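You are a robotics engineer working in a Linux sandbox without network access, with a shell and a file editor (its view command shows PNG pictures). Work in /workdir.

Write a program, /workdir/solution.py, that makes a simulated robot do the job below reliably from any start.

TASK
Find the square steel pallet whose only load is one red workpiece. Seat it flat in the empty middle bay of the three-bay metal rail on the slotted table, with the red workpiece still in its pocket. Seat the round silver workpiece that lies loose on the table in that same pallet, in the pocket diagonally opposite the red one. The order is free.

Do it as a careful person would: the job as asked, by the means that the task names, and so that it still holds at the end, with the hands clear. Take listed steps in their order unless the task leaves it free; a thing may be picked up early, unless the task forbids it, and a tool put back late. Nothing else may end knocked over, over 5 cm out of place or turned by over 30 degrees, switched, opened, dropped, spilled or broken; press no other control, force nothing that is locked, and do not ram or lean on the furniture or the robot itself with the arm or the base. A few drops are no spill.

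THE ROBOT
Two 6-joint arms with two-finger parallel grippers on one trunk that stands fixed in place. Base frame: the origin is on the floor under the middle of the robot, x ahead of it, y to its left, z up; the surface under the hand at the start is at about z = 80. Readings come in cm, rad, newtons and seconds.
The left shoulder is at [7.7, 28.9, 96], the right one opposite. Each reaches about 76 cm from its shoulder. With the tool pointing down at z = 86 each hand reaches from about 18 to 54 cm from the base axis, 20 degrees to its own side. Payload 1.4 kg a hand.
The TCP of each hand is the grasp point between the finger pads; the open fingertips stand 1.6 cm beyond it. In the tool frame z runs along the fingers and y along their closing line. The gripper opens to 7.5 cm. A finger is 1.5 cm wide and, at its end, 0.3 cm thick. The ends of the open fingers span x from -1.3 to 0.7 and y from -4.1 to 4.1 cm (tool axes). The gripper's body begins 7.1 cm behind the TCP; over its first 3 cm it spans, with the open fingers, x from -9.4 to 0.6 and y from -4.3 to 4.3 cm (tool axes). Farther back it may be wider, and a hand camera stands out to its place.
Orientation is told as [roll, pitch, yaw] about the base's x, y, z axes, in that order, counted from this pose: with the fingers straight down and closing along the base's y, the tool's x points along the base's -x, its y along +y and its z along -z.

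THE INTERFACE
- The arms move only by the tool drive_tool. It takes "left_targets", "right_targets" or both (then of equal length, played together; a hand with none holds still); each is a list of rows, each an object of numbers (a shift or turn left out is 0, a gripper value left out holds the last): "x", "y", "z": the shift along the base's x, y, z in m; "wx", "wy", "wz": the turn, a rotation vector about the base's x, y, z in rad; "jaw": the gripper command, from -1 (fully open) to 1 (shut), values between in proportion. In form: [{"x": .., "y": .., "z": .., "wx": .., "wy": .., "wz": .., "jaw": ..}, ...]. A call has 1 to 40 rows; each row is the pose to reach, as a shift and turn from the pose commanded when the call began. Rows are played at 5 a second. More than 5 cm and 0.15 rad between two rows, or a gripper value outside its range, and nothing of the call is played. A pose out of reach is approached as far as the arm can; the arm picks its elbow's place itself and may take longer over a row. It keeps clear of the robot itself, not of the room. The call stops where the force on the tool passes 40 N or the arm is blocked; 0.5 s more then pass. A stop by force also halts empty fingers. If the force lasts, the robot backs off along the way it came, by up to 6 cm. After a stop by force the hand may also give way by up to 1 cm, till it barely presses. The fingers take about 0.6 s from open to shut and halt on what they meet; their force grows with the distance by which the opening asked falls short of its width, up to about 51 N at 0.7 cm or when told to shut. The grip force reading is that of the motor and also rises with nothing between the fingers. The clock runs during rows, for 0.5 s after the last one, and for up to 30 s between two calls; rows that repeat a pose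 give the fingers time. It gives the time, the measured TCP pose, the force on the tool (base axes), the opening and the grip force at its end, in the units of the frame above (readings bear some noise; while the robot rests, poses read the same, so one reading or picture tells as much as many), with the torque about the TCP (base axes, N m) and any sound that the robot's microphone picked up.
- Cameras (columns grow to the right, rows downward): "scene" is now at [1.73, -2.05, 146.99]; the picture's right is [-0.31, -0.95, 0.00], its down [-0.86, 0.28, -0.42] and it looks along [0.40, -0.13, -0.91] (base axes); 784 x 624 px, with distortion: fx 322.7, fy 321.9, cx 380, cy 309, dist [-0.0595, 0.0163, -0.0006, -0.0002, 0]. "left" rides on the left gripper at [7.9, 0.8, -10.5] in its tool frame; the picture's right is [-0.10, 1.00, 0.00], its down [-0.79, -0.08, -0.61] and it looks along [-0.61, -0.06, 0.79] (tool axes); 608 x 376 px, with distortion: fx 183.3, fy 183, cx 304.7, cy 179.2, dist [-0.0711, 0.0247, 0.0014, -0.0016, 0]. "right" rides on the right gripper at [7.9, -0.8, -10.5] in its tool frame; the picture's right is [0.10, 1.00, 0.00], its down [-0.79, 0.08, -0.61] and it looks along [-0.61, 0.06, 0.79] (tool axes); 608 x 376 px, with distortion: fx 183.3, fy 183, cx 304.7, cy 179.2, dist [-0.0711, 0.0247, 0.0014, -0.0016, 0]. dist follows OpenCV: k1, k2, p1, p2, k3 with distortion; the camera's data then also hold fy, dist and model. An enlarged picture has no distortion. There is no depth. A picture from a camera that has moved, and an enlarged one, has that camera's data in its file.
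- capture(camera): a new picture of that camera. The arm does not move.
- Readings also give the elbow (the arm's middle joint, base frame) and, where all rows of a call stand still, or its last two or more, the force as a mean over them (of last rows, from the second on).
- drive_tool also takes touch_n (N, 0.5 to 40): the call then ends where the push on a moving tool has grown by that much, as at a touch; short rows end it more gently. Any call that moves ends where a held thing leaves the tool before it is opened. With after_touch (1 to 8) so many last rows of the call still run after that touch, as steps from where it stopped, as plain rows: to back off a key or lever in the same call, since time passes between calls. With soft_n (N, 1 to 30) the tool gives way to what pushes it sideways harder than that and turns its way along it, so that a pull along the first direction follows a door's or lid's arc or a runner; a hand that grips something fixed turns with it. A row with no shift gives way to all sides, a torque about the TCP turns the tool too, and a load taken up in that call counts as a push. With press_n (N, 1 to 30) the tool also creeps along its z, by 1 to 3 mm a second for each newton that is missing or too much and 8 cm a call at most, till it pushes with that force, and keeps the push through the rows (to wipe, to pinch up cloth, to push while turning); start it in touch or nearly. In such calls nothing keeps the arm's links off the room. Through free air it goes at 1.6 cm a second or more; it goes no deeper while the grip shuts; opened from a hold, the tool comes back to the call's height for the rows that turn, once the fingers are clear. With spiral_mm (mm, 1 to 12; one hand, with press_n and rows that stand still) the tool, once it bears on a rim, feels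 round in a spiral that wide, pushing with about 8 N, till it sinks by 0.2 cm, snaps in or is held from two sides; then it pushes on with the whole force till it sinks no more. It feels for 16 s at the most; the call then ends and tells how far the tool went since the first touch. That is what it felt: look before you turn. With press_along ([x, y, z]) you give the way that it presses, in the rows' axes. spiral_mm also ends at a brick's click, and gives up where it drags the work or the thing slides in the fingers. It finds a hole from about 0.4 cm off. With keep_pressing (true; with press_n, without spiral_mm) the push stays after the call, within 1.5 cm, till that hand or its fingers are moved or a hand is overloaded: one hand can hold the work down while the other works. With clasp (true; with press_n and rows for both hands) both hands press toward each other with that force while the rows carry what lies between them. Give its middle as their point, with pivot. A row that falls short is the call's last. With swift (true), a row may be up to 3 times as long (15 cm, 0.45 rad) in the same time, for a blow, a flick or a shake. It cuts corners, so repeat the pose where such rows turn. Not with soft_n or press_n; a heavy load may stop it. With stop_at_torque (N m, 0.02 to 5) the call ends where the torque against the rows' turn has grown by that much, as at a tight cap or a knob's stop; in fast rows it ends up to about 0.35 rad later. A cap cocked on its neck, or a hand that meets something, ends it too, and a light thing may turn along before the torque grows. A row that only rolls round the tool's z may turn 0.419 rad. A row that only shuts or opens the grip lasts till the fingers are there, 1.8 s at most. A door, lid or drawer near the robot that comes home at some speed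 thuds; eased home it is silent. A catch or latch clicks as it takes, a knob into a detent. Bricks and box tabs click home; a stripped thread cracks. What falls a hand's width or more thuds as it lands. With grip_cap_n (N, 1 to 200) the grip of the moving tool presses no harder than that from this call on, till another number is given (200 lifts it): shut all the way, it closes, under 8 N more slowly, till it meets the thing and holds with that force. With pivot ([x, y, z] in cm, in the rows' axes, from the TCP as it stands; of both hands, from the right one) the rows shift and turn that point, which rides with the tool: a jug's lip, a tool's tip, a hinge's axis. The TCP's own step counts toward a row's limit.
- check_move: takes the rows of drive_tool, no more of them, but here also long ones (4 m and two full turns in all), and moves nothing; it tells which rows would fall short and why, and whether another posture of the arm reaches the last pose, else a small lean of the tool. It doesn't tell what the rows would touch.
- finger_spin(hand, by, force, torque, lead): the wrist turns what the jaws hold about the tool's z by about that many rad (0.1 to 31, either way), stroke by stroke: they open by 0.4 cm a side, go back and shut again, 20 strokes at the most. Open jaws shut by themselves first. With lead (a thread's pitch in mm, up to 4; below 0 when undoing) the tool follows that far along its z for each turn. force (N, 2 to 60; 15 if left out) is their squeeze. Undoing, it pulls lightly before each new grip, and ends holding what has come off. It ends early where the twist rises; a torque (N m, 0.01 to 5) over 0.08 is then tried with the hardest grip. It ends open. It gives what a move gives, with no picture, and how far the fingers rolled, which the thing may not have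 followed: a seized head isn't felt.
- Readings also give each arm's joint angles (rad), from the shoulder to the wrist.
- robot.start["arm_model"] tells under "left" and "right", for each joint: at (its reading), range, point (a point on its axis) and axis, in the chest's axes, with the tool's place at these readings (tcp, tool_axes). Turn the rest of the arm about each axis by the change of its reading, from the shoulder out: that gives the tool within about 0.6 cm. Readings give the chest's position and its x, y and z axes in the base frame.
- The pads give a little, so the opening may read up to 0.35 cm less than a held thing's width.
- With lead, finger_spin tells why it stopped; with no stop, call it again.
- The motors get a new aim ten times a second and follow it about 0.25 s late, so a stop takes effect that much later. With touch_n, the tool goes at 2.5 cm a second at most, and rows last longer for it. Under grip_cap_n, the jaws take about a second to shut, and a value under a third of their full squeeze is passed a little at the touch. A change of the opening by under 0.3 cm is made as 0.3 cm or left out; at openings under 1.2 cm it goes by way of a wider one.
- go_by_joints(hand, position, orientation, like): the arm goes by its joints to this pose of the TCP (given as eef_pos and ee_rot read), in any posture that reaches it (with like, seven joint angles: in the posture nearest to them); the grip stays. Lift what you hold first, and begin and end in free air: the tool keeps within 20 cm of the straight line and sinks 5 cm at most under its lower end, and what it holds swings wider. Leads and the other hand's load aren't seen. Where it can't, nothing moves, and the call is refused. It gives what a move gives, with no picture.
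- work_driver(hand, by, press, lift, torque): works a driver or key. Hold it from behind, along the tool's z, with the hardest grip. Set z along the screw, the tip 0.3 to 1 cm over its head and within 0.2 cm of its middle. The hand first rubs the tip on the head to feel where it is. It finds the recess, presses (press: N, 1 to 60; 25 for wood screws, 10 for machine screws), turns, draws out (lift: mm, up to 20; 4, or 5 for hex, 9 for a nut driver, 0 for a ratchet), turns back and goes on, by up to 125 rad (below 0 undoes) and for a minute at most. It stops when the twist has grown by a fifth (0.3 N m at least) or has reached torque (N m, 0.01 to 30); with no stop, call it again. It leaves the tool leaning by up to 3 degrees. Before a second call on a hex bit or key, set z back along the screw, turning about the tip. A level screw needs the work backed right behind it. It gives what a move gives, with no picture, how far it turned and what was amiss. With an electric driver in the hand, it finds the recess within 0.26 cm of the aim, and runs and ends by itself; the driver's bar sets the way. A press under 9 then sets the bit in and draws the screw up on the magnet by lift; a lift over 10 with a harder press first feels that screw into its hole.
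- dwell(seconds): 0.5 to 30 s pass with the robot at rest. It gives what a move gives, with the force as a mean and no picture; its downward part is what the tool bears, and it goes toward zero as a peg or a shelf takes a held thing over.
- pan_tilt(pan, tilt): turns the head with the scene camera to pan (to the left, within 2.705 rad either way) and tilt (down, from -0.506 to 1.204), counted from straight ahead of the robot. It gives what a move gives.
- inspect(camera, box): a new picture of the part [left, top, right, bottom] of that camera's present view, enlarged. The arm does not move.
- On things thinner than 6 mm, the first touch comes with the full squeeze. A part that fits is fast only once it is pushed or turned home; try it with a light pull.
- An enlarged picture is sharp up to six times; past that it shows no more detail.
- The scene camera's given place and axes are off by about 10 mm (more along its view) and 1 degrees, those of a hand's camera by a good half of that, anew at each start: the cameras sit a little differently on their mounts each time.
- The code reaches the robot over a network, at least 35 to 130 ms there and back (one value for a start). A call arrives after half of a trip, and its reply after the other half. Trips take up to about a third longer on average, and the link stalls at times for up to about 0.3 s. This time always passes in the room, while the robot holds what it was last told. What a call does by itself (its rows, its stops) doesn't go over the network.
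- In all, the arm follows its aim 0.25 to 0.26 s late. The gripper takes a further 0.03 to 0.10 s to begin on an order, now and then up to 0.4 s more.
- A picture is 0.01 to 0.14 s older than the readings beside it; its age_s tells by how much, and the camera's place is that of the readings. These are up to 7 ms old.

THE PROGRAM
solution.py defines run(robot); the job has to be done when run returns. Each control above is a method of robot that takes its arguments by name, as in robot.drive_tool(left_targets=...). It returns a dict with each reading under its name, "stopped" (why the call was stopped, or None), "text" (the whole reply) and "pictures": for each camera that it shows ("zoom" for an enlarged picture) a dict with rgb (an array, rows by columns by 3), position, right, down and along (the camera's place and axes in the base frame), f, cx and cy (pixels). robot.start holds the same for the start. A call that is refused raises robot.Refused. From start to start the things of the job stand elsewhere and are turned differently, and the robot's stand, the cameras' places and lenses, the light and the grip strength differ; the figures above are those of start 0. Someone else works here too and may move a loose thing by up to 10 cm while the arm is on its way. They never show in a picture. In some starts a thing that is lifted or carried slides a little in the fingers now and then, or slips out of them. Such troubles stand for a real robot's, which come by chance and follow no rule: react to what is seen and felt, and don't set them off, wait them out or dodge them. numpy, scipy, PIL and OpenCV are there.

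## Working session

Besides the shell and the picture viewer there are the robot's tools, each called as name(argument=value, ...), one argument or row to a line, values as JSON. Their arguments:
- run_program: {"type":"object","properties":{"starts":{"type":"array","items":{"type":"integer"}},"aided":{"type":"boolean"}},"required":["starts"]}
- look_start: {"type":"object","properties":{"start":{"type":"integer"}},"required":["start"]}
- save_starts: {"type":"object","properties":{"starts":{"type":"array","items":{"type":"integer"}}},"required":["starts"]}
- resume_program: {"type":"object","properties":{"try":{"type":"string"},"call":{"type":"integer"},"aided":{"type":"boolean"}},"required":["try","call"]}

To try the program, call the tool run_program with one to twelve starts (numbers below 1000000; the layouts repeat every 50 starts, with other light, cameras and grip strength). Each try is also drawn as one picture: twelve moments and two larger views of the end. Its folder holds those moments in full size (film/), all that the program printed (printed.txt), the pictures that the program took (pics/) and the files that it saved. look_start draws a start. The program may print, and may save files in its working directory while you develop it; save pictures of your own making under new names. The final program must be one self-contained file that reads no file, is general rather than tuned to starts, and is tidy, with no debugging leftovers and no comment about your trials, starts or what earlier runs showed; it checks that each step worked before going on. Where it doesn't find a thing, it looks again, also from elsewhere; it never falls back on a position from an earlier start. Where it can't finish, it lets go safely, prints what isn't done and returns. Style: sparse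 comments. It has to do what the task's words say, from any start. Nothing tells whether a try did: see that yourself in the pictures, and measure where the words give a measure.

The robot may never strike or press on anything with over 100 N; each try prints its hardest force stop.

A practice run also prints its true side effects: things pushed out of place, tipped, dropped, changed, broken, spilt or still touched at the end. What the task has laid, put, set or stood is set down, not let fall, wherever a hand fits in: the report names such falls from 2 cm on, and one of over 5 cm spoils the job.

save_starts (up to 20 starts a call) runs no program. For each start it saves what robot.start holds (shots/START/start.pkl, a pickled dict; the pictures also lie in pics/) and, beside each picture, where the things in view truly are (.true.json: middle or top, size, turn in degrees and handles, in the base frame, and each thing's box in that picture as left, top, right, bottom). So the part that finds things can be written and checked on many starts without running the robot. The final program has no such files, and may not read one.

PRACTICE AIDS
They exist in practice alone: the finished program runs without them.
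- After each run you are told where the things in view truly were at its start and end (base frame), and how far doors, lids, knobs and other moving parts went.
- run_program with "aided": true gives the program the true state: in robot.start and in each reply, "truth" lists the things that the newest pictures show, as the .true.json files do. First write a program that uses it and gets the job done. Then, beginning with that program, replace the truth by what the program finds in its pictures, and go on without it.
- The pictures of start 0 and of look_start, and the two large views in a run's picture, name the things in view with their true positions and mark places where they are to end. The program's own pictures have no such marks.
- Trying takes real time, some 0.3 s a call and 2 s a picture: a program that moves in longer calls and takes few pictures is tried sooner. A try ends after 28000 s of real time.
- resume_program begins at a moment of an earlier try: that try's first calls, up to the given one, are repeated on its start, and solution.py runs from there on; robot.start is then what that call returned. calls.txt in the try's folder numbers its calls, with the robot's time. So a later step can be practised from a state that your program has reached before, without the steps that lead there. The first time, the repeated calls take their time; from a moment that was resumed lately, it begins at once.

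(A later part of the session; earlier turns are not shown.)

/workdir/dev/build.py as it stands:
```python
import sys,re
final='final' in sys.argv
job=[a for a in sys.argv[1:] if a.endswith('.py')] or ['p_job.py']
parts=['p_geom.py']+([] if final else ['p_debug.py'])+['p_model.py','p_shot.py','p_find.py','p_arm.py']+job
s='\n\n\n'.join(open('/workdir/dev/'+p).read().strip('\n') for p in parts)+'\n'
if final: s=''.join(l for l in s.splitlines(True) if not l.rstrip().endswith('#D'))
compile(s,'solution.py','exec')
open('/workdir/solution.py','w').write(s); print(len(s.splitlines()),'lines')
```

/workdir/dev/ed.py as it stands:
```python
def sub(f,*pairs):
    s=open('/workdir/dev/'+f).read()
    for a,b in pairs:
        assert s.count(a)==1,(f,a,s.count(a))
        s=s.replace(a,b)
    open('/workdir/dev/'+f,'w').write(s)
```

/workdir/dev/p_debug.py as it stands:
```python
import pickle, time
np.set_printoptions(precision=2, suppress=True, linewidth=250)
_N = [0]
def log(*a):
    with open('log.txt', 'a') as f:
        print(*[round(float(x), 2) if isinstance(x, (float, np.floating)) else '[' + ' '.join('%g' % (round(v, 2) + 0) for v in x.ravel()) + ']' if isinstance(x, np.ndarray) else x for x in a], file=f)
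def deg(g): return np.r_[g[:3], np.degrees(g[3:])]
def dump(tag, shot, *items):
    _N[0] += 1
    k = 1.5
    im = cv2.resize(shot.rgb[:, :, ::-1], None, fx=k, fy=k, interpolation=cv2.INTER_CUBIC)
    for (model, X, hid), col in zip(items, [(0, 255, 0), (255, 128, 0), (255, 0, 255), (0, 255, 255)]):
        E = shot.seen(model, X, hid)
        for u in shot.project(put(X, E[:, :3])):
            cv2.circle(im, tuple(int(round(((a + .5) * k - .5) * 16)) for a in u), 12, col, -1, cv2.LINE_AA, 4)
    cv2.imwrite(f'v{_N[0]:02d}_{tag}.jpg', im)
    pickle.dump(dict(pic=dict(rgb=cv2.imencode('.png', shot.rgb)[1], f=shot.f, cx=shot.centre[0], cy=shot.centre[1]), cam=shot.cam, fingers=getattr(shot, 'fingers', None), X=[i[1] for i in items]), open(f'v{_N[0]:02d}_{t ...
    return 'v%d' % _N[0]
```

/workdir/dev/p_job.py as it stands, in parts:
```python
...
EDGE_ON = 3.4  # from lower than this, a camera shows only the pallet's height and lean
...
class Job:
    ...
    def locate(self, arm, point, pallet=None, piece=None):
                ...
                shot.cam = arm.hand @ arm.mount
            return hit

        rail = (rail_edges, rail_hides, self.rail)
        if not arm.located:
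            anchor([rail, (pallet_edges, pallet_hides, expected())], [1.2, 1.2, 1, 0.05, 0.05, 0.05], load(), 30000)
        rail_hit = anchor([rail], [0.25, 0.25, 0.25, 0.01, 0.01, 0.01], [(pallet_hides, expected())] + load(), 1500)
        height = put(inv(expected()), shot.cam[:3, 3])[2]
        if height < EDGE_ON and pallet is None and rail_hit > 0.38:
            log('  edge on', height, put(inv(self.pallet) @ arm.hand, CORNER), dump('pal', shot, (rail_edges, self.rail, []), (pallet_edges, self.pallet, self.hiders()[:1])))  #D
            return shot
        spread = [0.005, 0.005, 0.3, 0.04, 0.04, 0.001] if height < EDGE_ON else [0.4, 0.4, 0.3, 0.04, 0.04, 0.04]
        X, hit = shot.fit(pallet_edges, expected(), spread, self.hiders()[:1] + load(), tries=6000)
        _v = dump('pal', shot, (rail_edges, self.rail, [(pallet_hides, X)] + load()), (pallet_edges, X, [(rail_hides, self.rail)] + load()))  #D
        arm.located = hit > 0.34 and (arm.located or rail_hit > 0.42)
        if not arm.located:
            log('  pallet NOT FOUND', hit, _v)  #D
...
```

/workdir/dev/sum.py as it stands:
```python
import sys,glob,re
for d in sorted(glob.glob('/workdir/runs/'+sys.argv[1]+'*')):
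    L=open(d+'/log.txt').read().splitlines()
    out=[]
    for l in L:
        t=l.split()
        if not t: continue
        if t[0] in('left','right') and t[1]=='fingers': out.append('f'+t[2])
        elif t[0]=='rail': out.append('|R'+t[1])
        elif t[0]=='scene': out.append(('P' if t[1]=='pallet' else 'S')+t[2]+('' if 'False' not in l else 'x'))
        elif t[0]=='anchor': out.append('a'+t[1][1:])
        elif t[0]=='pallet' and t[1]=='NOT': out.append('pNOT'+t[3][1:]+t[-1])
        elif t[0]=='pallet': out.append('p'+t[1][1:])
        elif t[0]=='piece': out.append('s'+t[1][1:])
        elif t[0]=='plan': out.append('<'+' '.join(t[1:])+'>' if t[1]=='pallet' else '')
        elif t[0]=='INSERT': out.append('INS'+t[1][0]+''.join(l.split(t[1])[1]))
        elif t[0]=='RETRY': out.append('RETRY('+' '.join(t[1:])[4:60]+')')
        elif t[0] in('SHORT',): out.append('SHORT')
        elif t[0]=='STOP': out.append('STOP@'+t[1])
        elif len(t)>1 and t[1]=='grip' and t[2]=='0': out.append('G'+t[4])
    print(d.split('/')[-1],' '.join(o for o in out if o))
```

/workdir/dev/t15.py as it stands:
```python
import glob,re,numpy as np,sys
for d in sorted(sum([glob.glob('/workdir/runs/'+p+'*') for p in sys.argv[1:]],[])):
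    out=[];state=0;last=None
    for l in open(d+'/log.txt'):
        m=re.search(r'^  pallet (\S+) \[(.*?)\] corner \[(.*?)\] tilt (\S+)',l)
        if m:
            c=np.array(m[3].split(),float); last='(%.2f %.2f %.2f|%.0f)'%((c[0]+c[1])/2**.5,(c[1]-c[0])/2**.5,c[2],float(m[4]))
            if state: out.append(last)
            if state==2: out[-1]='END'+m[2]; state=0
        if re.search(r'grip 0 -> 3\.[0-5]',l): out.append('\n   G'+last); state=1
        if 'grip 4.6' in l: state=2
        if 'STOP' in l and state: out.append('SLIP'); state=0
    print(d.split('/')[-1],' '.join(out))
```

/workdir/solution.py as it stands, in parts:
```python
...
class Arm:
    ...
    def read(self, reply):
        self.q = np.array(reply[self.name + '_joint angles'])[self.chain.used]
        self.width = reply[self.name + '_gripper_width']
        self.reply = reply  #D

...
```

run_program(
  starts=[26,34,70,77],
)

```text
start 26: the simulator could not run this start; take another

start 34: the program ran to its end; ended at 107 s after 73 calls; force stops 0; side effects: none; picture: runs/024_start34/film.png
truly, at the start (base frame, cm): steel pallet three middle [55.0, -4.0, 81.0], turned -90.0 degrees; middle rail bay top [55.0, 8.4, 80.3], turned -90.0 degrees; silver workpiece middle [27.6, 8.8, 81.2], turned 129.0 degrees; front left pocket of pallet three top [52.3, -1.3, 80.6], turned -90.0 degrees; red workpiece middle [57.7, -6.7, 81.8], turned -90.0 degrees; steel pallet two middle [55.0, 20.8, 81.0], turned -90.0 degrees
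truly, at the end (base frame, cm): steel pallet three middle [55.2, 8.5, 81.0], turned -91.0 degrees; middle rail bay top [55.0, 8.4, 80.3], turned -90.0 degrees; silver workpiece middle [52.7, 11.2, 81.8], turned 149.0 degrees; front left pocket of pallet three top [52.5, 11.3, 80.6], turned -91.0 degrees; near arm right jaw middle [45.0, -51.9, 81.8], slid to -0.0 (shut -0.4, open 1.7); near arm wrist middle [48.7, -53.7, 86.6], turned to 2.0 degrees (shut -60.0, open 70.0); near arm left jaw middle [45.0, -55.5, 81.8], slid to -0.0 (shut -0.4, open 1.7); steel pallet two middle [55.0, 20.8, 81.0], turned -90.0 degrees; near arm forearm middle [55.8, -53.7, 95.0], turned to 48.0 degrees (shut -30.0, open 60.0); red air valve middle [41.5, -56.9, 75.1], turned to 0.0 degrees (shut 0.0, open 90.0); near arm upper link middle [61.5, -54.7, 95.7], turned to 0.0 degrees (shut -12.0, open 40.0); near arm turret middle [62.6, -53.4, 87.1], turned to 0.0 degrees (shut -110.0, open 12.0)
truly, parts that move: near arm right jaw slides from -4 (shut) to 17 (open) mm: -0 at the start, -0 to -0 on the way, -0 at the end; near arm wrist turns from -60 (shut) to 70 (open) degrees: 2 at the start, 2 to 2 on the way, 2 at the end; near arm left jaw slides from -4 (shut) to 17 (open) mm: -0 at the start, -0 to -0 on the way, -0 at the end; near arm forearm turns from -30 (shut) to 60 (open) degrees: 48 at the start, 48 to 48 on the way, 48 at the end; red air valve turns from 0 (shut) to 90 (open) degrees: 0 at the start, 0 to 0 on the way, 0 at the end; near arm upper link turns from -12 (shut) to 40 (open) degrees: 0 at the start, 0 to 0 on the way, 0 at the end; near arm turret turns from -110 (shut) to 12 (open) degrees: 0 at the start, 0 to 0 on the way, 0 at the end
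Looking again: the left arm stopped (stopped in row 12 (left hand): the held thing left the tool; the commanded pose is now the measured one)
Looking again: the hand camera does not show the silver workpiece where it should be
Done: the pallet lies in the middle bay with both workpieces in their pockets.

start 70: the program ran to its end; ended at 105 s after 69 calls; force stops 0; side effects: none; picture: runs/024_start70/film.png
truly, at the start (base frame, cm): steel pallet three middle [55.2, 1.5, 81.0], turned -180.0 degrees; middle rail bay top [55.0, 13.4, 80.3], turned -90.0 degrees; silver workpiece middle [42.4, 8.9, 81.2], turned -125.0 degrees; front left pocket of pallet three top [57.9, 4.2, 80.6], turned -180.0 degrees; red workpiece middle [52.7, -1.2, 81.8], turned -180.0 degrees; steel pallet two middle [55.0, 25.8, 81.0], turned -90.0 degrees; near arm right jaw middle [45.0, -46.9, 81.8], slid to -0.0 (shut -0.4, open 1.7); near arm wrist middle [48.7, -48.7, 86.6], turned to 2.0 degrees (shut -60.0, open 70.0)
truly, at the end (base frame, cm): steel pallet three middle [55.1, 13.1, 81.0], turned 178.0 degrees; middle rail bay top [55.0, 13.4, 80.3], turned -90.0 degrees; silver workpiece middle [58.0, 15.8, 81.8], turned -115.0 degrees; front left pocket of pallet three top [57.9, 15.8, 80.6], turned 178.0 degrees; near arm right jaw middle [45.0, -46.9, 81.8], slid to -0.0 (shut -0.4, open 1.7); near arm wrist middle [48.7, -48.7, 86.6], turned to 2.0 degrees (shut -60.0, open 70.0); near arm left jaw middle [45.0, -50.5, 81.8], slid to -0.0 (shut -0.4, open 1.7); near arm forearm middle [55.8, -48.7, 95.0], turned to 48.0 degrees (shut -30.0, open 60.0); red air valve middle [41.5, -51.9, 75.1], turned to 0.0 degrees (shut 0.0, open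 90.0); steel pallet two middle [55.0, 25.8, 81.0], turned -90.0 degrees; near arm upper link middle [61.5, -49.7, 95.7], turned to 0.0 degrees (shut -12.0, open 40.0); red workpiece middle [52.4, 10.7, 81.8], turned 180.0 degrees; near arm turret middle [62.6, -48.4, 87.1], turned to 0.0 degrees (shut -110.0, open 12.0)
truly, parts that move: near arm right jaw slides from -4 (shut) to 17 (open) mm: -0 at the start, -0 to -0 on the way, -0 at the end; near arm wrist turns from -60 (shut) to 70 (open) degrees: 2 at the start, 2 to 2 on the way, 2 at the end; near arm left jaw slides from -4 (shut) to 17 (open) mm: -0 at the start, -0 to -0 on the way, -0 at the end; near arm forearm turns from -30 (shut) to 60 (open) degrees: 48 at the start, 48 to 48 on the way, 48 at the end; red air valve turns from 0 (shut) to 90 (open) degrees: 0 at the start, 0 to 0 on the way, 0 at the end; near arm upper link turns from -12 (shut) to 40 (open) degrees: 0 at the start, 0 to 0 on the way, 0 at the end; near arm turret turns from -110 (shut) to 12 (open) degrees: 0 at the start, 0 to 0 on the way, 0 at the end
Looking again: the hand camera does not show the silver workpiece where it should be
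Done: the pallet lies in the middle bay with both workpieces in their pockets.

start 77: the program ran to its end; ended at 79 s after 56 calls; force stops 0; side effects: none; picture: runs/024_start77/film.png
truly, at the start (base frame, cm): steel pallet three middle [55.0, -4.0, 81.0], turned -90.0 degrees; middle rail bay top [55.0, 8.4, 80.3], turned -90.0 degrees; silver workpiece middle [31.2, 4.6, 81.2], turned -14.0 degrees; front left pocket of pallet three top [52.3, -1.3, 80.6], turned -90.0 degrees; steel pallet two middle [55.0, 20.8, 81.0], turned -90.0 degrees; red workpiece middle [57.7, -6.7, 81.8], turned -90.0 degrees
truly, at the end (base frame, cm): steel pallet three middle [54.9, 8.6, 81.0], turned -90.0 degrees; middle rail bay top [55.0, 8.4, 80.3], turned -90.0 degrees; silver workpiece middle [52.4, 11.3, 81.8], turned 9.0 degrees; front left pocket of pallet three top [52.2, 11.3, 80.6], turned -90.0 degrees; near arm right jaw middle [45.0, -51.9, 81.8], slid to -0.0 (shut -0.4, open 1.7); near arm wrist middle [48.7, -53.7, 86.6], turned to 2.0 degrees (shut -60.0, open 70.0); near arm left jaw middle [45.0, -55.5, 81.8], slid to -0.0 (shut -0.4, open 1.7); near arm forearm middle [55.8, -53.7, 95.0], turned to 48.0 degrees (shut -30.0, open 60.0); steel pallet two middle [55.0, 20.8, 81.0], turned -90.0 degrees; red air valve middle [41.5, -56.9, 75.1], turned to 0.0 degrees (shut 0.0, open 90.0); near arm upper link middle [61.5, -54.7, 95.7], turned to 0.0 degrees (shut -12.0, open 40.0); near arm turret middle [62.6, -53.4, 87.1], turned to 0.0 degrees (shut -110.0, open 12.0)
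truly, parts that move: near arm right jaw slides from -4 (shut) to 17 (open) mm: -0 at the start, -0 to -0 on the way, -0 at the end; near arm wrist turns from -60 (shut) to 70 (open) degrees: 2 at the start, 2 to 2 on the way, 2 at the end; near arm left jaw slides from -4 (shut) to 17 (open) mm: -0 at the start, -0 to -0 on the way, -0 at the end; near arm forearm turns from -30 (shut) to 60 (open) degrees: 48 at the start, 48 to 48 on the way, 48 at the end; red air valve turns from 0 (shut) to 90 (open) degrees: 0 at the start, 0 to 0 on the way, 0 at the end; near arm upper link turns from -12 (shut) to 40 (open) degrees: 0 at the start, 0 to 0 on the way, 0 at the end; near arm turret turns from -110 (shut) to 12 (open) degrees: 0 at the start, 0 to 0 on the way, 0 at the end
Done: the pallet lies in the middle bay with both workpieces in their pockets.
```

run_program(
  starts=[26],
)

```text
start 26: the program ran to its end; ended at 77 s after 56 calls; force stops 0; side effects: none; picture: runs/025_start26/film.png
truly, at the start (base frame, cm): steel pallet three middle [65.0, -4.0, 81.0], turned -90.0 degrees; middle rail bay top [65.0, 8.4, 80.3], turned -90.0 degrees; silver workpiece middle [37.1, -0.3, 81.2], turned 38.0 degrees; front left pocket of pallet three top [62.3, -1.3, 80.6], turned -90.0 degrees; red workpiece middle [67.7, -6.7, 81.8], turned -90.0 degrees
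truly, at the end (base frame, cm): steel pallet three middle [65.1, 8.3, 81.0], turned -90.0 degrees; middle rail bay top [65.0, 8.4, 80.3], turned -90.0 degrees; silver workpiece middle [62.5, 11.0, 81.8], turned 64.0 degrees; front left pocket of pallet three top [62.4, 11.0, 80.6], turned -90.0 degrees; near arm right jaw middle [55.0, -51.9, 81.8], slid to -0.0 (shut -0.4, open 1.7); near arm wrist middle [58.7, -53.7, 86.6], turned to 2.0 degrees (shut -60.0, open 70.0); near arm left jaw middle [55.0, -55.5, 81.8], slid to -0.0 (shut -0.4, open 1.7); red air valve middle [51.5, -56.9, 75.1], turned to 0.0 degrees (shut 0.0, open 90.0); steel pallet two middle [65.0, 20.8, 81.0], turned -90.0 degrees; near arm forearm middle [65.8, -53.7, 95.0], turned to 48.0 degrees (shut -30.0, open 60.0)
truly, parts that move: near arm right jaw slides from -4 (shut) to 17 (open) mm: -0 at the start, -0 to -0 on the way, -0 at the end; near arm wrist turns from -60 (shut) to 70 (open) degrees: 2 at the start, 2 to 2 on the way, 2 at the end; near arm left jaw slides from -4 (shut) to 17 (open) mm: -0 at the start, -0 to -0 on the way, -0 at the end; red air valve turns from 0 (shut) to 90 (open) degrees: 0 at the start, 0 to 0 on the way, 0 at the end; near arm forearm turns from -30 (shut) to 60 (open) degrees: 48 at the start, 48 to 48 on the way, 48 at the end
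Done: the pallet lies in the middle bay with both workpieces in their pockets.
```

```bash
cd /workdir; python3 dev/sum.py 024 | cut -c1-600;  python3 dev/sum.py 025 | cut -c1-600; python3 dev/t15.py 025
```

```text
024_start34 f0.73 f0.78 |R0.64 P0.64 S0.58 <pallet left 1 30.0 0.8> a.56 a.57 p.55 <pallet left 1 32.0 0.8> a.55 p.57 a.51 p.55 G3.26 a.53 p.57 STOP@29.5 RETRY(left arm stopped (stopped in row 12 (left hand): the hel) P0.61 S0.58 <pallet left 1 24.0 0.8> a.55 p.56 <pallet left 1 24.0 0.8> a.51 p.53 a.48 p.52 G3.29 a.48 p.53 a.5 p.54 a.53 p.55 s.5 s.07 RETRY(hand camera does not show the silver workpiece where it ) P0.6 S0.55 s.46 s.62 s.64 G3.89 a.53 p.58 s.59 INST [0.22 -0.08 0.06] a.55 p.55 s.44 P0.54x S0.62
024_start70 f0.72 f0.77 |R0.61 P0.57 S0.7 <pallet right -1 46.0 0.65> a.57 a.57 p.57 s.68 s.13 RETRY(hand camera does not show the silver workpiece where it ) P0.56 S0.69 <pallet right -1 46.0 0.65> a.55 p.56 <pallet right -1 46.0 0.65> a.51 p.55 a.48 p.59 G3.24 a.44 p.59 a.49 p.57 a.56 p.55 a.57 a.6 p.54 s.51 s.54 s.62 G3.86 a.52 p.5 s.5 INST [0.08 0.12 0.02] a.55 p.5 s.43 P0.51x S0.63
024_start77 f0.72 f0.75 |R0.64 P0.62 S0.54 <pallet left 1 36.0 0.8> a.61 a.63 p.61 <pallet left 1 32.0 0.8> a.56 p.59 a.55 p.59 G3.27 a.56 p.61 a.52 p.59 a.56 p.57 s.58 s.62 s.71 G3.88 a.56 p.63 s.57 INST [0.08 -0.03 0.07] a.59 p.61 s.47 P0.52x S0.59
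025_start26 f0.78 f0.76 |R0.61 P0.61 S0.57 <pallet left 1 50.0 0.65> a.54 a.56 p.53 <pallet left 1 52.0 0.45> a.52 p.52 a.4 G3.27 a.47 p.47 a.41 p.5 a.51 p.52 s.54 s.59 s.58 G3.89 a.55 p.46 s.64 INST [-0.05 -0.2 0.16] a.52 p.4 s.45 P0.52x S0.64
025_start26 
   G(-1.06 0.08 4.15|51) (0.21 0.03 0.55|53) (0.23 0.03 0.51|53) END0.04 -0.03 -0.04 -0.09 0.02 0.42
```

```bash
cd /workdir/dev; cat > /tmp/e.py <<'E'
from ed import sub
sub('p_job.py',('if height < EDGE_ON and pallet is None and rail_hit > 0.38:','if height < EDGE_ON and pallet is None:'))
E
PYTHONPATH=. python3 /tmp/e.py; python3 build.py final; sed -n '/^# -* the job/,/the silver workpiece$/p' ../solution.py
```

```text
1179 lines
# ---------------------------------------------------------------- the job

HEAD_VIEWS = ((0.05, 1.0), (0.45, 1.0), (-0.35, 1.0), (0.05, 0.8), (0.05, 1.2))
ATTEMPTS = 24
PALLET_WEIGHT, PIECE_WEIGHT = 3.3, 0.8
POCKET_OPENING, PIECE_OPENING, RELEASE_OPENING = 4.9, 6.6, 5.4
EDGE_ON = 3.4  # from lower than this, a camera shows only the pallet's height and lean
CAMERA_FOOT = np.array([8.85, 0.0, -9.8])  # lowest edge of the hand camera, tool frame
FINGER_FOOT = line([0.7, 0, -2], CORNER, [-0.55, 0, 1.6], [-2.4, 0, -0.6])[:, :3]


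def pinch(pallet, sign, tilt):
    """The hand pose with a finger in each of the pockets beside the red workpiece."""
    H = aim(UP * (POCKET_Z - 0.08), np.pi / 4 if sign > 0 else -3 * np.pi / 4, tilt)
    return pallet @ raised(H, 0, 1.2 * (np.pi / 4 - tilt))


def clasp(piece, heading, tilt):
    """The hand pose that holds a workpiece from its middle up."""
    point = put(piece, MIDDLE) - UP * (0.1 + 0.55 * np.sin(lean_of(piece)))
    return raised(aim(point, heading, tilt), 0, 0.9 * (np.pi / 4 - tilt))


class Job:
    def __init__(self, robot):
        self.robot = robot
        self.arms = [Arm(robot, name) for name in ('left', 'right')]
        self.rail = self.pallet = self.silver = self.head = None
        self.silver_seen_close = False

    # ------------------------------------------------------------ state

    def bay_offset(self):
        """The pallet's offset from the nearest square seat in the middle bay, in the rail's axes."""
        X = inv(self.rail) @ self.pallet
        return gap(X, level(UP * FLOOR_Z, np.round(yaw_of(X) / (np.pi / 2)) * np.pi / 2))

    def pallet_seated(self):
        d = self.bay_offset()
        return abs(d[0]) < 0.65 and abs(d[1]) < 1.0 and d[2] < 0.2 and norm(d[3:5]) < 0.028

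    def seat(self, yaw=0.0):
        return level(put(self.pallet, SEATS[2]), yaw)

    def silver_seated(self):
        d = self.silver[:3, 3] - self.seat()[:3, 3]
        return norm(d[:2]) < 0.45 and d[2] < 0.3 and lean_of(self.silver) < 0.12

    def hiders(self):
        return [(rail_hides, self.rail), (pallet_hides, self.pallet)]

    # ------------------------------------------------------------ the head camera

    def view(self, point, half):
        return enlarged(self.robot, 'scene', self.lens, self.cam, point, half)

    def survey(self, head):
        """Finds all three things. What has not moved keeps the place that a hand camera gave it."""
        if head != self.head:
            self.robot.pan_tilt(pan=head[0], tilt=head[1])
            self.lens = self.robot.capture(camera='scene')['pictures']['scene']
            self.cam, self.head = camera_of(self.lens), None
        eye, along = self.cam[:3, 3], self.cam[:3, 2]
        centre = eye + along * (TABLE - eye[2]) / along[2] + [4, 0, 0]
        wide = self.view(centre, 200)
        close = self.find_rail(wide, centre) if self.head is None else self.view(self.rail[:3, 3], 100)
        self.head = head
        self.find_pallet(wide, close)
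        self.find_silver(wide, close, centre)

    def find_rail(self, wide, centre):
        """The rail lies level on the table, which also corrects the head camera's place."""
        X, hit = rail_in(wide, centre + [4, 0, 0]) if self.rail is None else (self.rail, 1.0)
        close = self.view(X[:3, 3], 100)
        spread = [0.3, 0.3, 0.6, 0.012, 0.012, 0.01] if self.rail is None else [1, 1, 1, 0.015, 0.015, 0.015]
        X, hit = close.fit(rail_edges, X, spread, tries=6000)
        if hit < 0.45:
            raise Retry('the rail is not in view')
        if self.rail is None:
            upright = nudge(self.cam, np.r_[0, 0, 0, np.cross(X[:3, 2], UP)]) @ inv(self.cam) @ X
            self.rail = level([*upright[:2, 3], TABLE], yaw_of(upright))
        self.cam = wide.cam = close.cam = self.rail @ inv(X) @ self.cam
        return close

    def find_pallet(self, wide, close):
        hiders = self.hiders()[:1]
        for red in sorted(red_spots(wide), key=lambda p: norm(p - self.rail[:3, 3])):
            in_rail = (np.abs(put(inv(self.rail), red)[:2]) < [6, RAIL_END]).all()
            shot = close if in_rail else self.view(red, 70)
            X, hit = pallet_at(shot, red, hiders)
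            flat = level([*X[:2, 3], TABLE + FLOOR_Z * in_rail], yaw_of(X))
            flat, flat_hit = shot.fit(pallet_edges, flat, [0.4, 0.4, 0.03, 0.002, 0.002, 0.04], hiders)
            X, hit = (flat, flat_hit) if flat_hit > hit - 0.05 else (X, hit)
            empty = [pocket_is_empty(shot, X, k) for k in (1, 2, 3)]
            known = self.pallet is not None and norm(gap(X, self.pallet)[:3]) < 15
            if hit > 0.42 and (all(empty) or known and any(empty)):
                if not known or norm(gap(X, self.pallet)[:2]) > 0.5:
                    self.pallet = X
                return
        raise Retry('the pallet with the red workpiece is not in view')

    def find_silver(self, wide, close, centre):
        """Tries the likely poses first, then those that it may have tumbled into."""
        def fit(guess, lean, credit=0.0):
            shot = self.view(put(guess, MIDDLE), 65)
            X, hit = shot.fit(piece_edges, guess, [0.3, 0.3, 0.05 + 2 * lean] + [lean] * 3, self.hiders())
            if lean > 0.05:
                hit = min(hit, 2.5 * weakest_side(shot, X))
            return X, (hit + credit) * looks_silver(shot, X)

        def candidates():
            grid = np.stack(np.meshgrid(np.arange(-48, 33, 4), np.arange(-48, 49, 4), [0]), -1).reshape(-1, 3)
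            places, on_rail = put(self.rail, grid), (np.abs(grid[:, :2]) < [6, 21]).all(1)
            on_table = ~on_rail & (np.abs(places - centre).max(1) < 36)
            if not pocket_is_empty(close, self.pallet, 2):
                yield fit(self.seat(), 0.005)
            for X in piece_guesses(wide, places[on_table] + MIDDLE, [0 * UP], 3):
                yield fit(X, 0.005, credit=0.1)  # the bare table has few edges that match by chance
            on_side = leanings([np.pi / 2], 12, np.pi)
            turns = [0 * UP] + leanings([0.3, 0.6, 0.95], 12) + on_side
            for X in piece_guesses(close, places[on_rail] + 2.6 * UP, turns, 7):
                yield fit(X, 0.12)
            for X in piece_guesses(wide, places[on_table] + PIECE_R * UP, on_side, 8):
                yield fit(X, 0.1)

        X, hit = fit(self.silver, 0.005) if self.silver_seen_close else (None, 0.0)
        if hit > 0.42:
            return
        for found in candidates():
            X, hit = max((X, hit), found, key=lambda r: r[1])
            if hit > 0.48:
                break
        self.silver_seen_close = False
        if hit < 0.42:
            raise Retry('the silver workpiece is not in view')
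        self.silver = X

    # ------------------------------------------------------------ the hand cameras

    def locate(self, arm, point, pallet=None, piece=None):
        """Corrects the hand's pose by the rail and measures the pallet. Held things are given in the tool frame."""
        shot, C = arm.look(point), level(point)

        def expected():
            return self.pallet if pallet is None else arm.hand @ pallet

        def load():
            return [(piece_hides, self.silver if piece is None else arm.hand @ piece)]

        def anchor(parts, spread, hiders, tries):
            X, hit = shot.fit(joined(*[(e, h, inv(C) @ Y) for e, h, Y in parts]), C, spread, hiders, tries=tries)
            if hit > 0.38:
                arm.seen_at(C @ inv(X) @ arm.hand)
                shot.cam = arm.hand @ arm.mount
            return hit

        rail = (rail_edges, rail_hides, self.rail)
        if not arm.located:
            anchor([rail, (pallet_edges, pallet_hides, expected())], [1.2, 1.2, 1, 0.05, 0.05, 0.05], load(), 30000)
        rail_hit = anchor([rail], [0.25, 0.25, 0.25, 0.01, 0.01, 0.01], [(pallet_hides, expected())] + load(), 1500)
        height = put(inv(expected()), shot.cam[:3, 3])[2]
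        if height < EDGE_ON and pallet is None:
            return shot
        spread = [0.005, 0.005, 0.3, 0.04, 0.04, 0.001] if height < EDGE_ON else [0.4, 0.4, 0.3, 0.04, 0.04, 0.04]
        X, hit = shot.fit(pallet_edges, expected(), spread, self.hiders()[:1] + load(), tries=6000)
        arm.located = hit > 0.34 and (arm.located or rail_hit > 0.42)
        if not arm.located:
            raise Retry('the hand camera does not show the pallet where it should be')
        if height > 6:  # the red workpiece has some play in its pocket
            X = shot.refine(plate_edges, X, X, np.array([0.2] * 3 + [0.02] * 3), self.hiders()[:1] + load(), [1] * 6)[0]
        self.pallet = X
        return shot

    def see_silver(self, arm, guess, shift, lean, least=0.37, shot=None):
        shot = shot or arm.look(put(guess, MIDDLE), 130)
        spread = [shift, shift, max(0.4, shift) if lean > 0.1 else 0.4] + [lean] * 3
        X, hit = shot.fit(piece_edges, guess, spread, self.hiders(), tries=6000)
        self.silver_seen_close = False
        if hit < least or not looks_silver(shot, X):
            raise Retry('the hand camera does not show the silver workpiece where it should be')
        self.silver, self.silver_seen_close = X, not arm.shut
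        if groove_hit(shot, X @ OVERTURNED, self.hiders()) > groove_hit(shot, X, self.hiders()) + 0.15:
            self.silver = X @ OVERTURNED
            raise Retry('the silver workpiece lies the other way up')

    # ------------------------------------------------------------ the pallet

    def plan_pallet(self, arms):
        """The arm, side and least tilt that reach both the pallet and the bay."""
        goal = level(put(self.rail, UP * FLOOR_Z), yaw_of(self.pallet) - self.bay_offset()[5])
        for elbow, steepest in ((0.8, 44), (0.65, 50), (0.45, 54)):
            for tilt in np.radians(np.arange(24, steepest + 1, 2)):
                for arm, sign in itertools.product(arms, (1, -1)):
                    if arm.reaches([raised(pinch(P, sign, tilt), 1.8) for P in (self.pallet, goal)], elbow):
                        return arm, sign, tilt, goal
        raise Retry('the pallet is out of reach')

    def silver_in_the_way(self, sign, tilt, goal):
        start = pinch(self.pallet, sign, tilt)
        hands = [start, *between(start, pinch(goal, sign, tilt), 1, 1)]
        d = np.array([put(H, CAMERA_FOOT) for H in hands]) - put(self.silver, UP * PIECE_H)
        return bool(((np.linalg.norm(d[:, :2], axis=1) < 6) & (d[:, 2] < 0.8)).any())

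    def grasp_pallet(self, arm, sign, tilt):
        for _ in range(3):
            arm.move(raised(pinch(self.pallet, sign, tilt), 1.8), step=1)
            arm.settle(raised(pinch(self.pallet, sign, tilt), 1.8))
            arm.move(raised(pinch(self.pallet, sign, tilt), -0.3), step=0.7, free=False)
            self.locate(arm, self.pallet[:3, 3])
            d = gap(arm.hand, pinch(self.pallet, sign, tilt))
            if d[2] < 0.45 and norm(d[:2]) < 0.9:
                arm.grip(0)
                if 3.0 < arm.width < 4.0:
                    centring = gap(arm.hand, pinch(self.pallet, sign, tilt)) * [1, 1, 0, 0, 0, 1]
                    self.pallet = nudge(self.pallet, centring)
                    return
                arm.grip(POCKET_OPENING)
            arm.move(raised(arm.hand, 1.8), step=1, free=False)
        raise Retry('the fingers do not get a hold in the pockets')

    def steer_pallet(self, arm, held, target, within):
        """Brings the held pallet to this pose, and gives its place in the hand as seen there."""
        for _ in range(3):
            H = target @ inv(held)
            if put(H, CAMERA_FOOT)[2] < TABLE + 1.5 or not arm.reaches([H], 0.2):
                raise Retry('the pallet has turned in the fingers')
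            arm.move(H, step=1 if norm(gap(target, self.pallet)[:3]) > 4 else 0.5)
            arm.settle(H, 0.3, 2)
            self.locate(arm, target[:3, 3], held)
            held, d = inv(arm.hand) @ self.pallet, gap(self.pallet, target)
            if norm(d[:2]) < within and abs(d[2]) + 5 * norm(d[3:5]) < 1.2 * within:
                break
        return held

    def seat_pallet(self):
        arm, sign, tilt, goal = self.plan_pallet(self.arms)
        if self.silver_in_the_way(sign, tilt + 0.04, goal):
            self.set_silver_aside()
        G = pinch(self.pallet, sign, tilt)
        arm.move(raised(G, 14, 10), raised(G, 8, 4), step=3.5, width=POCKET_OPENING)
        self.locate(arm, self.pallet[:3, 3])
        if self.pallet_seated():
            return
        arm, sign, tilt, goal = self.plan_pallet([arm])
        arm.move(raised(pinch(self.pallet, sign, tilt), 4, 1), step=1.5)
        self.locate(arm, self.pallet[:3, 3])
        self.grasp_pallet(arm, sign, tilt)

        # Between the walls it need only clear the divider.
        d, held = self.bay_offset(), inv(arm.hand) @ self.pallet
        start = level(self.pallet[:3, 3], yaw_of(self.pallet))
        height = 1.75 if abs(d[0]) < 1.0 else 3.2
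        lifted = self.rail @ pose([d[0] * (height > 2), d[1], height]) @ inv(self.rail) @ goal
        arm.load, arm.rest = PALLET_WEIGHT, start @ inv(held)
        held = self.steer_pallet(arm, held, lifted, 0.5)
        held = self.steer_pallet(arm, held, pose(UP * height) @ goal, 0.45)
        arm.rest = goal @ inv(held)
        arm.move(pose(UP * 0.8) @ goal @ inv(held), step=0.5)
        arm.settle(pose(UP * 0.8) @ goal @ inv(held), 0.2)
        arm.move(pose(UP * -0.2) @ goal @ inv(held), step=0.4, free=False)
        self.pallet = arm.hand @ held
        self.let_go(arm, 4.6)
        self.locate(arm, goal[:3, 3])
        if not self.pallet_seated():
            raise Retry('the pallet does not lie flat in the bay')

    # ------------------------------------------------------------ the silver workpiece
```

```bash
cd /workdir; wc -l solution.py; grep -n "#D" solution.py | head; python3 -c "import ast;ast.parse(open('solution.py').read());print('ok')"; ls runs | tail -5
```

```text
1179 solution.py
ok
023_start80
024_start34
024_start70
024_start77
025_start26
```

run_program(
  starts=[40,41,42,43,44],
)

```text
start 40: the program ran to its end; ended at 114 s after 83 calls; force stops 0; side effects: none; picture: runs/026_start40/film.png
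truly, at the start (base frame, cm): steel pallet three middle [60.0, 1.0, 81.0], turned -90.0 degrees; middle rail bay top [60.0, 13.4, 80.3], turned -90.0 degrees; silver workpiece middle [39.0, 24.0, 81.2], turned -78.0 degrees; front left pocket of pallet three top [57.3, 3.7, 80.6], turned -90.0 degrees; near arm right jaw middle [50.0, -46.9, 81.8], slid to -0.0 (shut -0.4, open 1.7); near arm wrist middle [53.7, -48.7, 86.6], turned to 2.0 degrees (shut -60.0, open 70.0); near arm left jaw middle [50.0, -50.5, 81.8], slid to -0.0 (shut -0.4, open 1.7); red air valve middle [46.5, -51.9, 75.1], turned to 0.0 degrees (shut 0.0, open 90.0); near arm forearm middle [60.8, -48.7, 95.0], turned to 48.0 degrees (shut -30.0, open 60.0); steel pallet two middle [60.0, 25.8, 81.0], turned -90.0 degrees; near arm upper link middle [66.5, -49.7, 95.7], turned to 0.0 degrees (shut -12.0, open 40.0); near arm turret middle [67.6, -48.4, 87.1], turned to 0.0 degrees (shut -110.0, open 12.0); red workpiece middle [62.7, -1.7, 81.8], turned -90.0 degrees
truly, at the end (base frame, cm): steel pallet three middle [59.8, 13.1, 81.0], turned -89.0 degrees; middle rail bay top [60.0, 13.4, 80.3], turned -90.0 degrees; silver workpiece middle [57.1, 15.6, 81.8], turned -71.0 degrees; front left pocket of pallet three top [57.0, 15.8, 80.6], turned -89.0 degrees; near arm right jaw middle [50.0, -46.9, 81.8], slid to -0.0 (shut -0.4, open 1.7); near arm wrist middle [53.7, -48.7, 86.6], turned to 2.0 degrees (shut -60.0, open 70.0); near arm left jaw middle [50.0, -50.5, 81.8], slid to -0.0 (shut -0.4, open 1.7); near arm forearm middle [60.8, -48.7, 95.0], turned to 48.0 degrees (shut -30.0, open 60.0); red air valve middle [46.5, -51.9, 75.1], turned to 0.0 degrees (shut 0.0, open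 90.0); steel pallet two middle [60.0, 25.8, 81.0], turned -90.0 degrees; near arm upper link middle [66.5, -49.7, 95.7], turned to 0.0 degrees (shut -12.0, open 40.0)
truly, parts that move: near arm right jaw slides from -4 (shut) to 17 (open) mm: -0 at the start, -0 to -0 on the way, -0 at the end; near arm wrist turns from -60 (shut) to 70 (open) degrees: 2 at the start, 2 to 2 on the way, 2 at the end; near arm left jaw slides from -4 (shut) to 17 (open) mm: -0 at the start, -0 to -0 on the way, -0 at the end; red air valve turns from 0 (shut) to 90 (open) degrees: 0 at the start, 0 to 0 on the way, 0 at the end; near arm forearm turns from -30 (shut) to 60 (open) degrees: 48 at the start, 48 to 48 on the way, 48 at the end; near arm upper link turns from -12 (shut) to 40 (open) degrees: 0 at the start, 0 to 0 on the way, 0 at the end; near arm turret turns from -110 (shut) to 12 (open) degrees: 0 at the start, 0 to 0 on the way, 0 at the end
Looking again: the left arm stopped (stopped in row 14 (left hand): the held thing left the tool; the commanded pose is now the measured one)
Looking again: the left arm stopped (stopped in row 4 (left hand): the held thing left the tool; the commanded pose is now the measured one)
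Done: the pallet lies in the middle bay with both workpieces in their pockets.

start 41: the program ran to its end; ended at 90 s after 68 calls; force stops 0; side effects: none; picture: runs/026_start41/film.png
truly, at the start (base frame, cm): steel pallet three middle [55.0, -4.0, 81.0], turned -90.0 degrees; middle rail bay top [55.0, 8.4, 80.3], turned -90.0 degrees; silver workpiece middle [39.3, 2.4, 81.2], turned -165.0 degrees; front left pocket of pallet three top [52.3, -1.3, 80.6], turned -90.0 degrees; near arm right jaw middle [45.0, -51.9, 81.8], slid to -0.0 (shut -0.4, open 1.7); near arm wrist middle [48.8, -53.7, 86.6], turned to 2.0 degrees (shut -60.0, open 70.0); near arm left jaw middle [45.0, -55.5, 81.8], slid to -0.0 (shut -0.4, open 1.7); red air valve middle [41.5, -56.8, 75.1], turned to 0.0 degrees (shut 0.0, open 90.0); near arm forearm middle [55.8, -53.7, 95.0], turned to 48.0 degrees (shut -30.0, open 60.0); steel pallet two middle [55.0, 20.8, 81.0], turned -90.0 degrees; near arm upper link middle [61.5, -54.7, 95.7], turned to 0.0 degrees (shut -12.0, open 40.0); near arm turret middle [62.6, -53.3, 87.1], turned to 0.0 degrees (shut -110.0, open 12.0); red workpiece middle [57.7, -6.7, 81.8], turned -90.0 degrees
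truly, at the end (base frame, cm): steel pallet three middle [54.8, 8.6, 81.0], turned -88.0 degrees; middle rail bay top [55.0, 8.4, 80.3], turned -90.0 degrees; silver workpiece middle [52.2, 11.2, 81.8], turned -147.0 degrees; front left pocket of pallet three top [52.1, 11.2, 80.6], turned -88.0 degrees; near arm right jaw middle [45.0, -51.9, 81.8], slid to -0.0 (shut -0.4, open 1.7); near arm wrist middle [48.8, -53.7, 86.6], turned to 2.0 degrees (shut -60.0, open 70.0); near arm left jaw middle [45.0, -55.5, 81.8], slid to -0.0 (shut -0.4, open 1.7); near arm forearm middle [55.8, -53.7, 95.0], turned to 48.0 degrees (shut -30.0, open 60.0); steel pallet two middle [55.0, 20.8, 81.0], turned -90.0 degrees; red air valve middle [41.5, -56.8, 75.1], turned to 0.0 degrees (shut 0.0, open 90.0); near arm upper link middle [61.5, -54.7, 95.7], turned to 0.0 degrees (shut -12.0, open 40.0); near arm turret middle [62.6, -53.3, 87.1], turned to 0.0 degrees (shut -110.0, open 12.0); red workpiece middle [57.5, 6.0, 81.8], turned -87.0 degrees
truly, parts that move: near arm right jaw slides from -4 (shut) to 17 (open) mm: -0 at the start, -0 to -0 on the way, -0 at the end; near arm wrist turns from -60 (shut) to 70 (open) degrees: 2 at the start, 2 to 2 on the way, 2 at the end; near arm left jaw slides from -4 (shut) to 17 (open) mm: -0 at the start, -0 to -0 on the way, -0 at the end; red air valve turns from 0 (shut) to 90 (open) degrees: 0 at the start, 0 to 0 on the way, 0 at the end; near arm forearm turns from -30 (shut) to 60 (open) degrees: 48 at the start, 48 to 48 on the way, 48 at the end; near arm upper link turns from -12 (shut) to 40 (open) degrees: 0 at the start, 0 to 0 on the way, 0 at the end; near arm turret turns from -110 (shut) to 12 (open) degrees: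 0 at the start, 0 to 0 on the way, 0 at the end
Looking again: the left arm stopped (stopped in row 7 (left hand): the held thing left the tool; the commanded pose is now the measured one)
Done: the pallet lies in the middle bay with both workpieces in their pockets.

start 42: the program ran to its end; ended at 77 s after 56 calls; force stops 0; side effects: none; picture: runs/026_start42/film.png
truly, at the start (base frame, cm): steel pallet three middle [60.0, -4.0, 81.0], turned -90.0 degrees; middle rail bay top [60.0, 8.4, 80.3], turned -90.0 degrees; silver workpiece middle [42.5, -5.0, 81.2], turned -97.0 degrees; front left pocket of pallet three top [57.3, -1.3, 80.6], turned -90.0 degrees; red workpiece middle [62.7, -6.7, 81.8], turned -90.0 degrees; steel pallet two middle [60.0, 20.8, 81.0], turned -90.0 degrees
truly, at the end (base frame, cm): steel pallet three middle [59.6, 8.3, 81.0], turned -90.0 degrees; middle rail bay top [60.0, 8.4, 80.3], turned -90.0 degrees; silver workpiece middle [57.1, 11.1, 81.8], turned -74.0 degrees; front left pocket of pallet three top [56.9, 11.0, 80.6], turned -90.0 degrees; near arm right jaw middle [50.0, -51.9, 81.8], slid to -0.0 (shut -0.4, open 1.7); near arm wrist middle [53.7, -53.7, 86.6], turned to 2.0 degrees (shut -60.0, open 70.0); near arm left jaw middle [50.0, -55.5, 81.8], slid to -0.0 (shut -0.4, open 1.7); near arm forearm middle [60.8, -53.7, 95.0], turned to 48.0 degrees (shut -30.0, open 60.0); steel pallet two middle [60.0, 20.8, 81.0], turned -90.0 degrees; red air valve middle [46.5, -56.9, 75.1], turned to 0.0 degrees (shut 0.0, open 90.0)
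truly, parts that move: near arm right jaw slides from -4 (shut) to 17 (open) mm: -0 at the start, -0 to -0 on the way, -0 at the end; near arm wrist turns from -60 (shut) to 70 (open) degrees: 2 at the start, 2 to 2 on the way, 2 at the end; near arm left jaw slides from -4 (shut) to 17 (open) mm: -0 at the start, -0 to -0 on the way, -0 at the end; near arm forearm turns from -30 (shut) to 60 (open) degrees: 48 at the start, 48 to 48 on the way, 48 at the end; red air valve turns from 0 (shut) to 90 (open) degrees: 0 at the start, 0 to 0 on the way, 0 at the end
Done: the pallet lies in the middle bay with both workpieces in their pockets.

start 43: the program ran to its end; ended at 93 s after 70 calls; force stops 0; side effects: none; picture: runs/026_start43/film.png
truly, at the start (base frame, cm): steel pallet three middle [60.0, -9.0, 81.0], turned -90.0 degrees; middle rail bay top [60.0, 3.4, 80.3], turned -90.0 degrees; silver workpiece middle [49.6, 7.5, 81.2], turned -128.0 degrees; front left pocket of pallet three top [57.3, -6.3, 80.6], turned -90.0 degrees; steel pallet two middle [60.0, 15.8, 81.0], turned -90.0 degrees; red workpiece middle [62.7, -11.7, 81.8], turned -90.0 degrees
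truly, at the end (base frame, cm): steel pallet three middle [59.8, 3.7, 81.0], turned -90.0 degrees; middle rail bay top [60.0, 3.4, 80.3], turned -90.0 degrees; silver workpiece middle [57.3, 6.4, 81.8], turned -126.0 degrees; front left pocket of pallet three top [57.1, 6.4, 80.6], turned -90.0 degrees; near arm right jaw middle [50.0, -56.9, 81.8], slid to -0.0 (shut -0.4, open 1.7); near arm wrist middle [53.7, -58.7, 86.6], turned to 2.0 degrees (shut -60.0, open 70.0); near arm left jaw middle [50.0, -60.5, 81.8], slid to -0.0 (shut -0.4, open 1.7); steel pallet two middle [60.0, 15.8, 81.0], turned -90.0 degrees; near arm forearm middle [60.8, -58.7, 95.0], turned to 48.0 degrees (shut -30.0, open 60.0); red air valve middle [46.5, -61.9, 75.1], turned to 0.0 degrees (shut 0.0, open 90.0)
truly, parts that move: near arm right jaw slides from -4 (shut) to 17 (open) mm: -0 at the start, -0 to -0 on the way, -0 at the end; near arm wrist turns from -60 (shut) to 70 (open) degrees: 2 at the start, 2 to 2 on the way, 2 at the end; near arm left jaw slides from -4 (shut) to 17 (open) mm: -0 at the start, -0 to -0 on the way, -0 at the end; near arm forearm turns from -30 (shut) to 60 (open) degrees: 48 at the start, 48 to 48 on the way, 48 at the end; red air valve turns from 0 (shut) to 90 (open) degrees: 0 at the start, 0 to 0 on the way, 0 at the end
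Looking again: the left arm stopped (stopped in row 7 (left hand): the held thing left the tool; the commanded pose is now the measured one)
Done: the pallet lies in the middle bay with both workpieces in their pockets.

start 44: the program ran to its end; ended at 93 s after 70 calls; force stops 0; side effects: none; picture: runs/026_start44/film.png
truly, at the start (base frame, cm): steel pallet three middle [55.0, -4.0, 81.0], turned -90.0 degrees; middle rail bay top [55.0, 8.4, 80.3], turned -90.0 degrees; silver workpiece middle [40.9, 5.2, 81.2], turned -150.0 degrees; front left pocket of pallet three top [52.3, -1.3, 80.6], turned -90.0 degrees; red workpiece middle [57.7, -6.7, 81.8], turned -90.0 degrees; steel pallet two middle [55.0, 20.8, 81.0], turned -90.0 degrees
truly, at the end (base frame, cm): steel pallet three middle [55.0, 8.6, 81.0], turned -90.0 degrees; middle rail bay top [55.0, 8.4, 80.3], turned -90.0 degrees; silver workpiece middle [52.4, 11.2, 81.8], turned -135.0 degrees; front left pocket of pallet three top [52.3, 11.3, 80.6], turned -90.0 degrees; near arm right jaw middle [45.0, -51.9, 81.8], slid to -0.0 (shut -0.4, open 1.7); near arm wrist middle [48.7, -53.7, 86.6], turned to 2.0 degrees (shut -60.0, open 70.0); near arm left jaw middle [45.0, -55.5, 81.8], slid to -0.0 (shut -0.4, open 1.7); steel pallet two middle [55.0, 20.8, 81.0], turned -90.0 degrees; near arm forearm middle [55.8, -53.7, 95.0], turned to 48.0 degrees (shut -30.0, open 60.0); red air valve middle [41.5, -56.9, 75.1], turned to 0.0 degrees (shut 0.0, open 90.0); near arm upper link middle [61.5, -54.7, 95.7], turned to 0.0 degrees (shut -12.0, open 40.0); near arm turret middle [62.6, -53.4, 87.1], turned to 0.0 degrees (shut -110.0, open 12.0); red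 workpiece middle [57.7, 5.7, 81.8], turned -93.0 degrees
truly, parts that move: near arm right jaw slides from -4 (shut) to 17 (open) mm: -0 at the start, -0 to -0 on the way, -0 at the end; near arm wrist turns from -60 (shut) to 70 (open) degrees: 2 at the start, 2 to 2 on the way, 2 at the end; near arm left jaw slides from -4 (shut) to 17 (open) mm: -0 at the start, -0 to -0 on the way, -0 at the end; near arm forearm turns from -30 (shut) to 60 (open) degrees: 48 at the start, 48 to 48 on the way, 48 at the end; red air valve turns from 0 (shut) to 90 (open) degrees: 0 at the start, 0 to 0 on the way, 0 at the end; near arm upper link turns from -12 (shut) to 40 (open) degrees: 0 at the start, 0 to 0 on the way, 0 at the end; near arm turret turns from -110 (shut) to 12 (open) degrees: 0 at the start, 0 to 0 on the way, 0 at the end
Looking again: the left arm stopped (stopped in row 7 (left hand): the held thing left the tool; the commanded pose is now the measured one)
Done: the pallet lies in the middle bay with both workpieces in their pockets.
```

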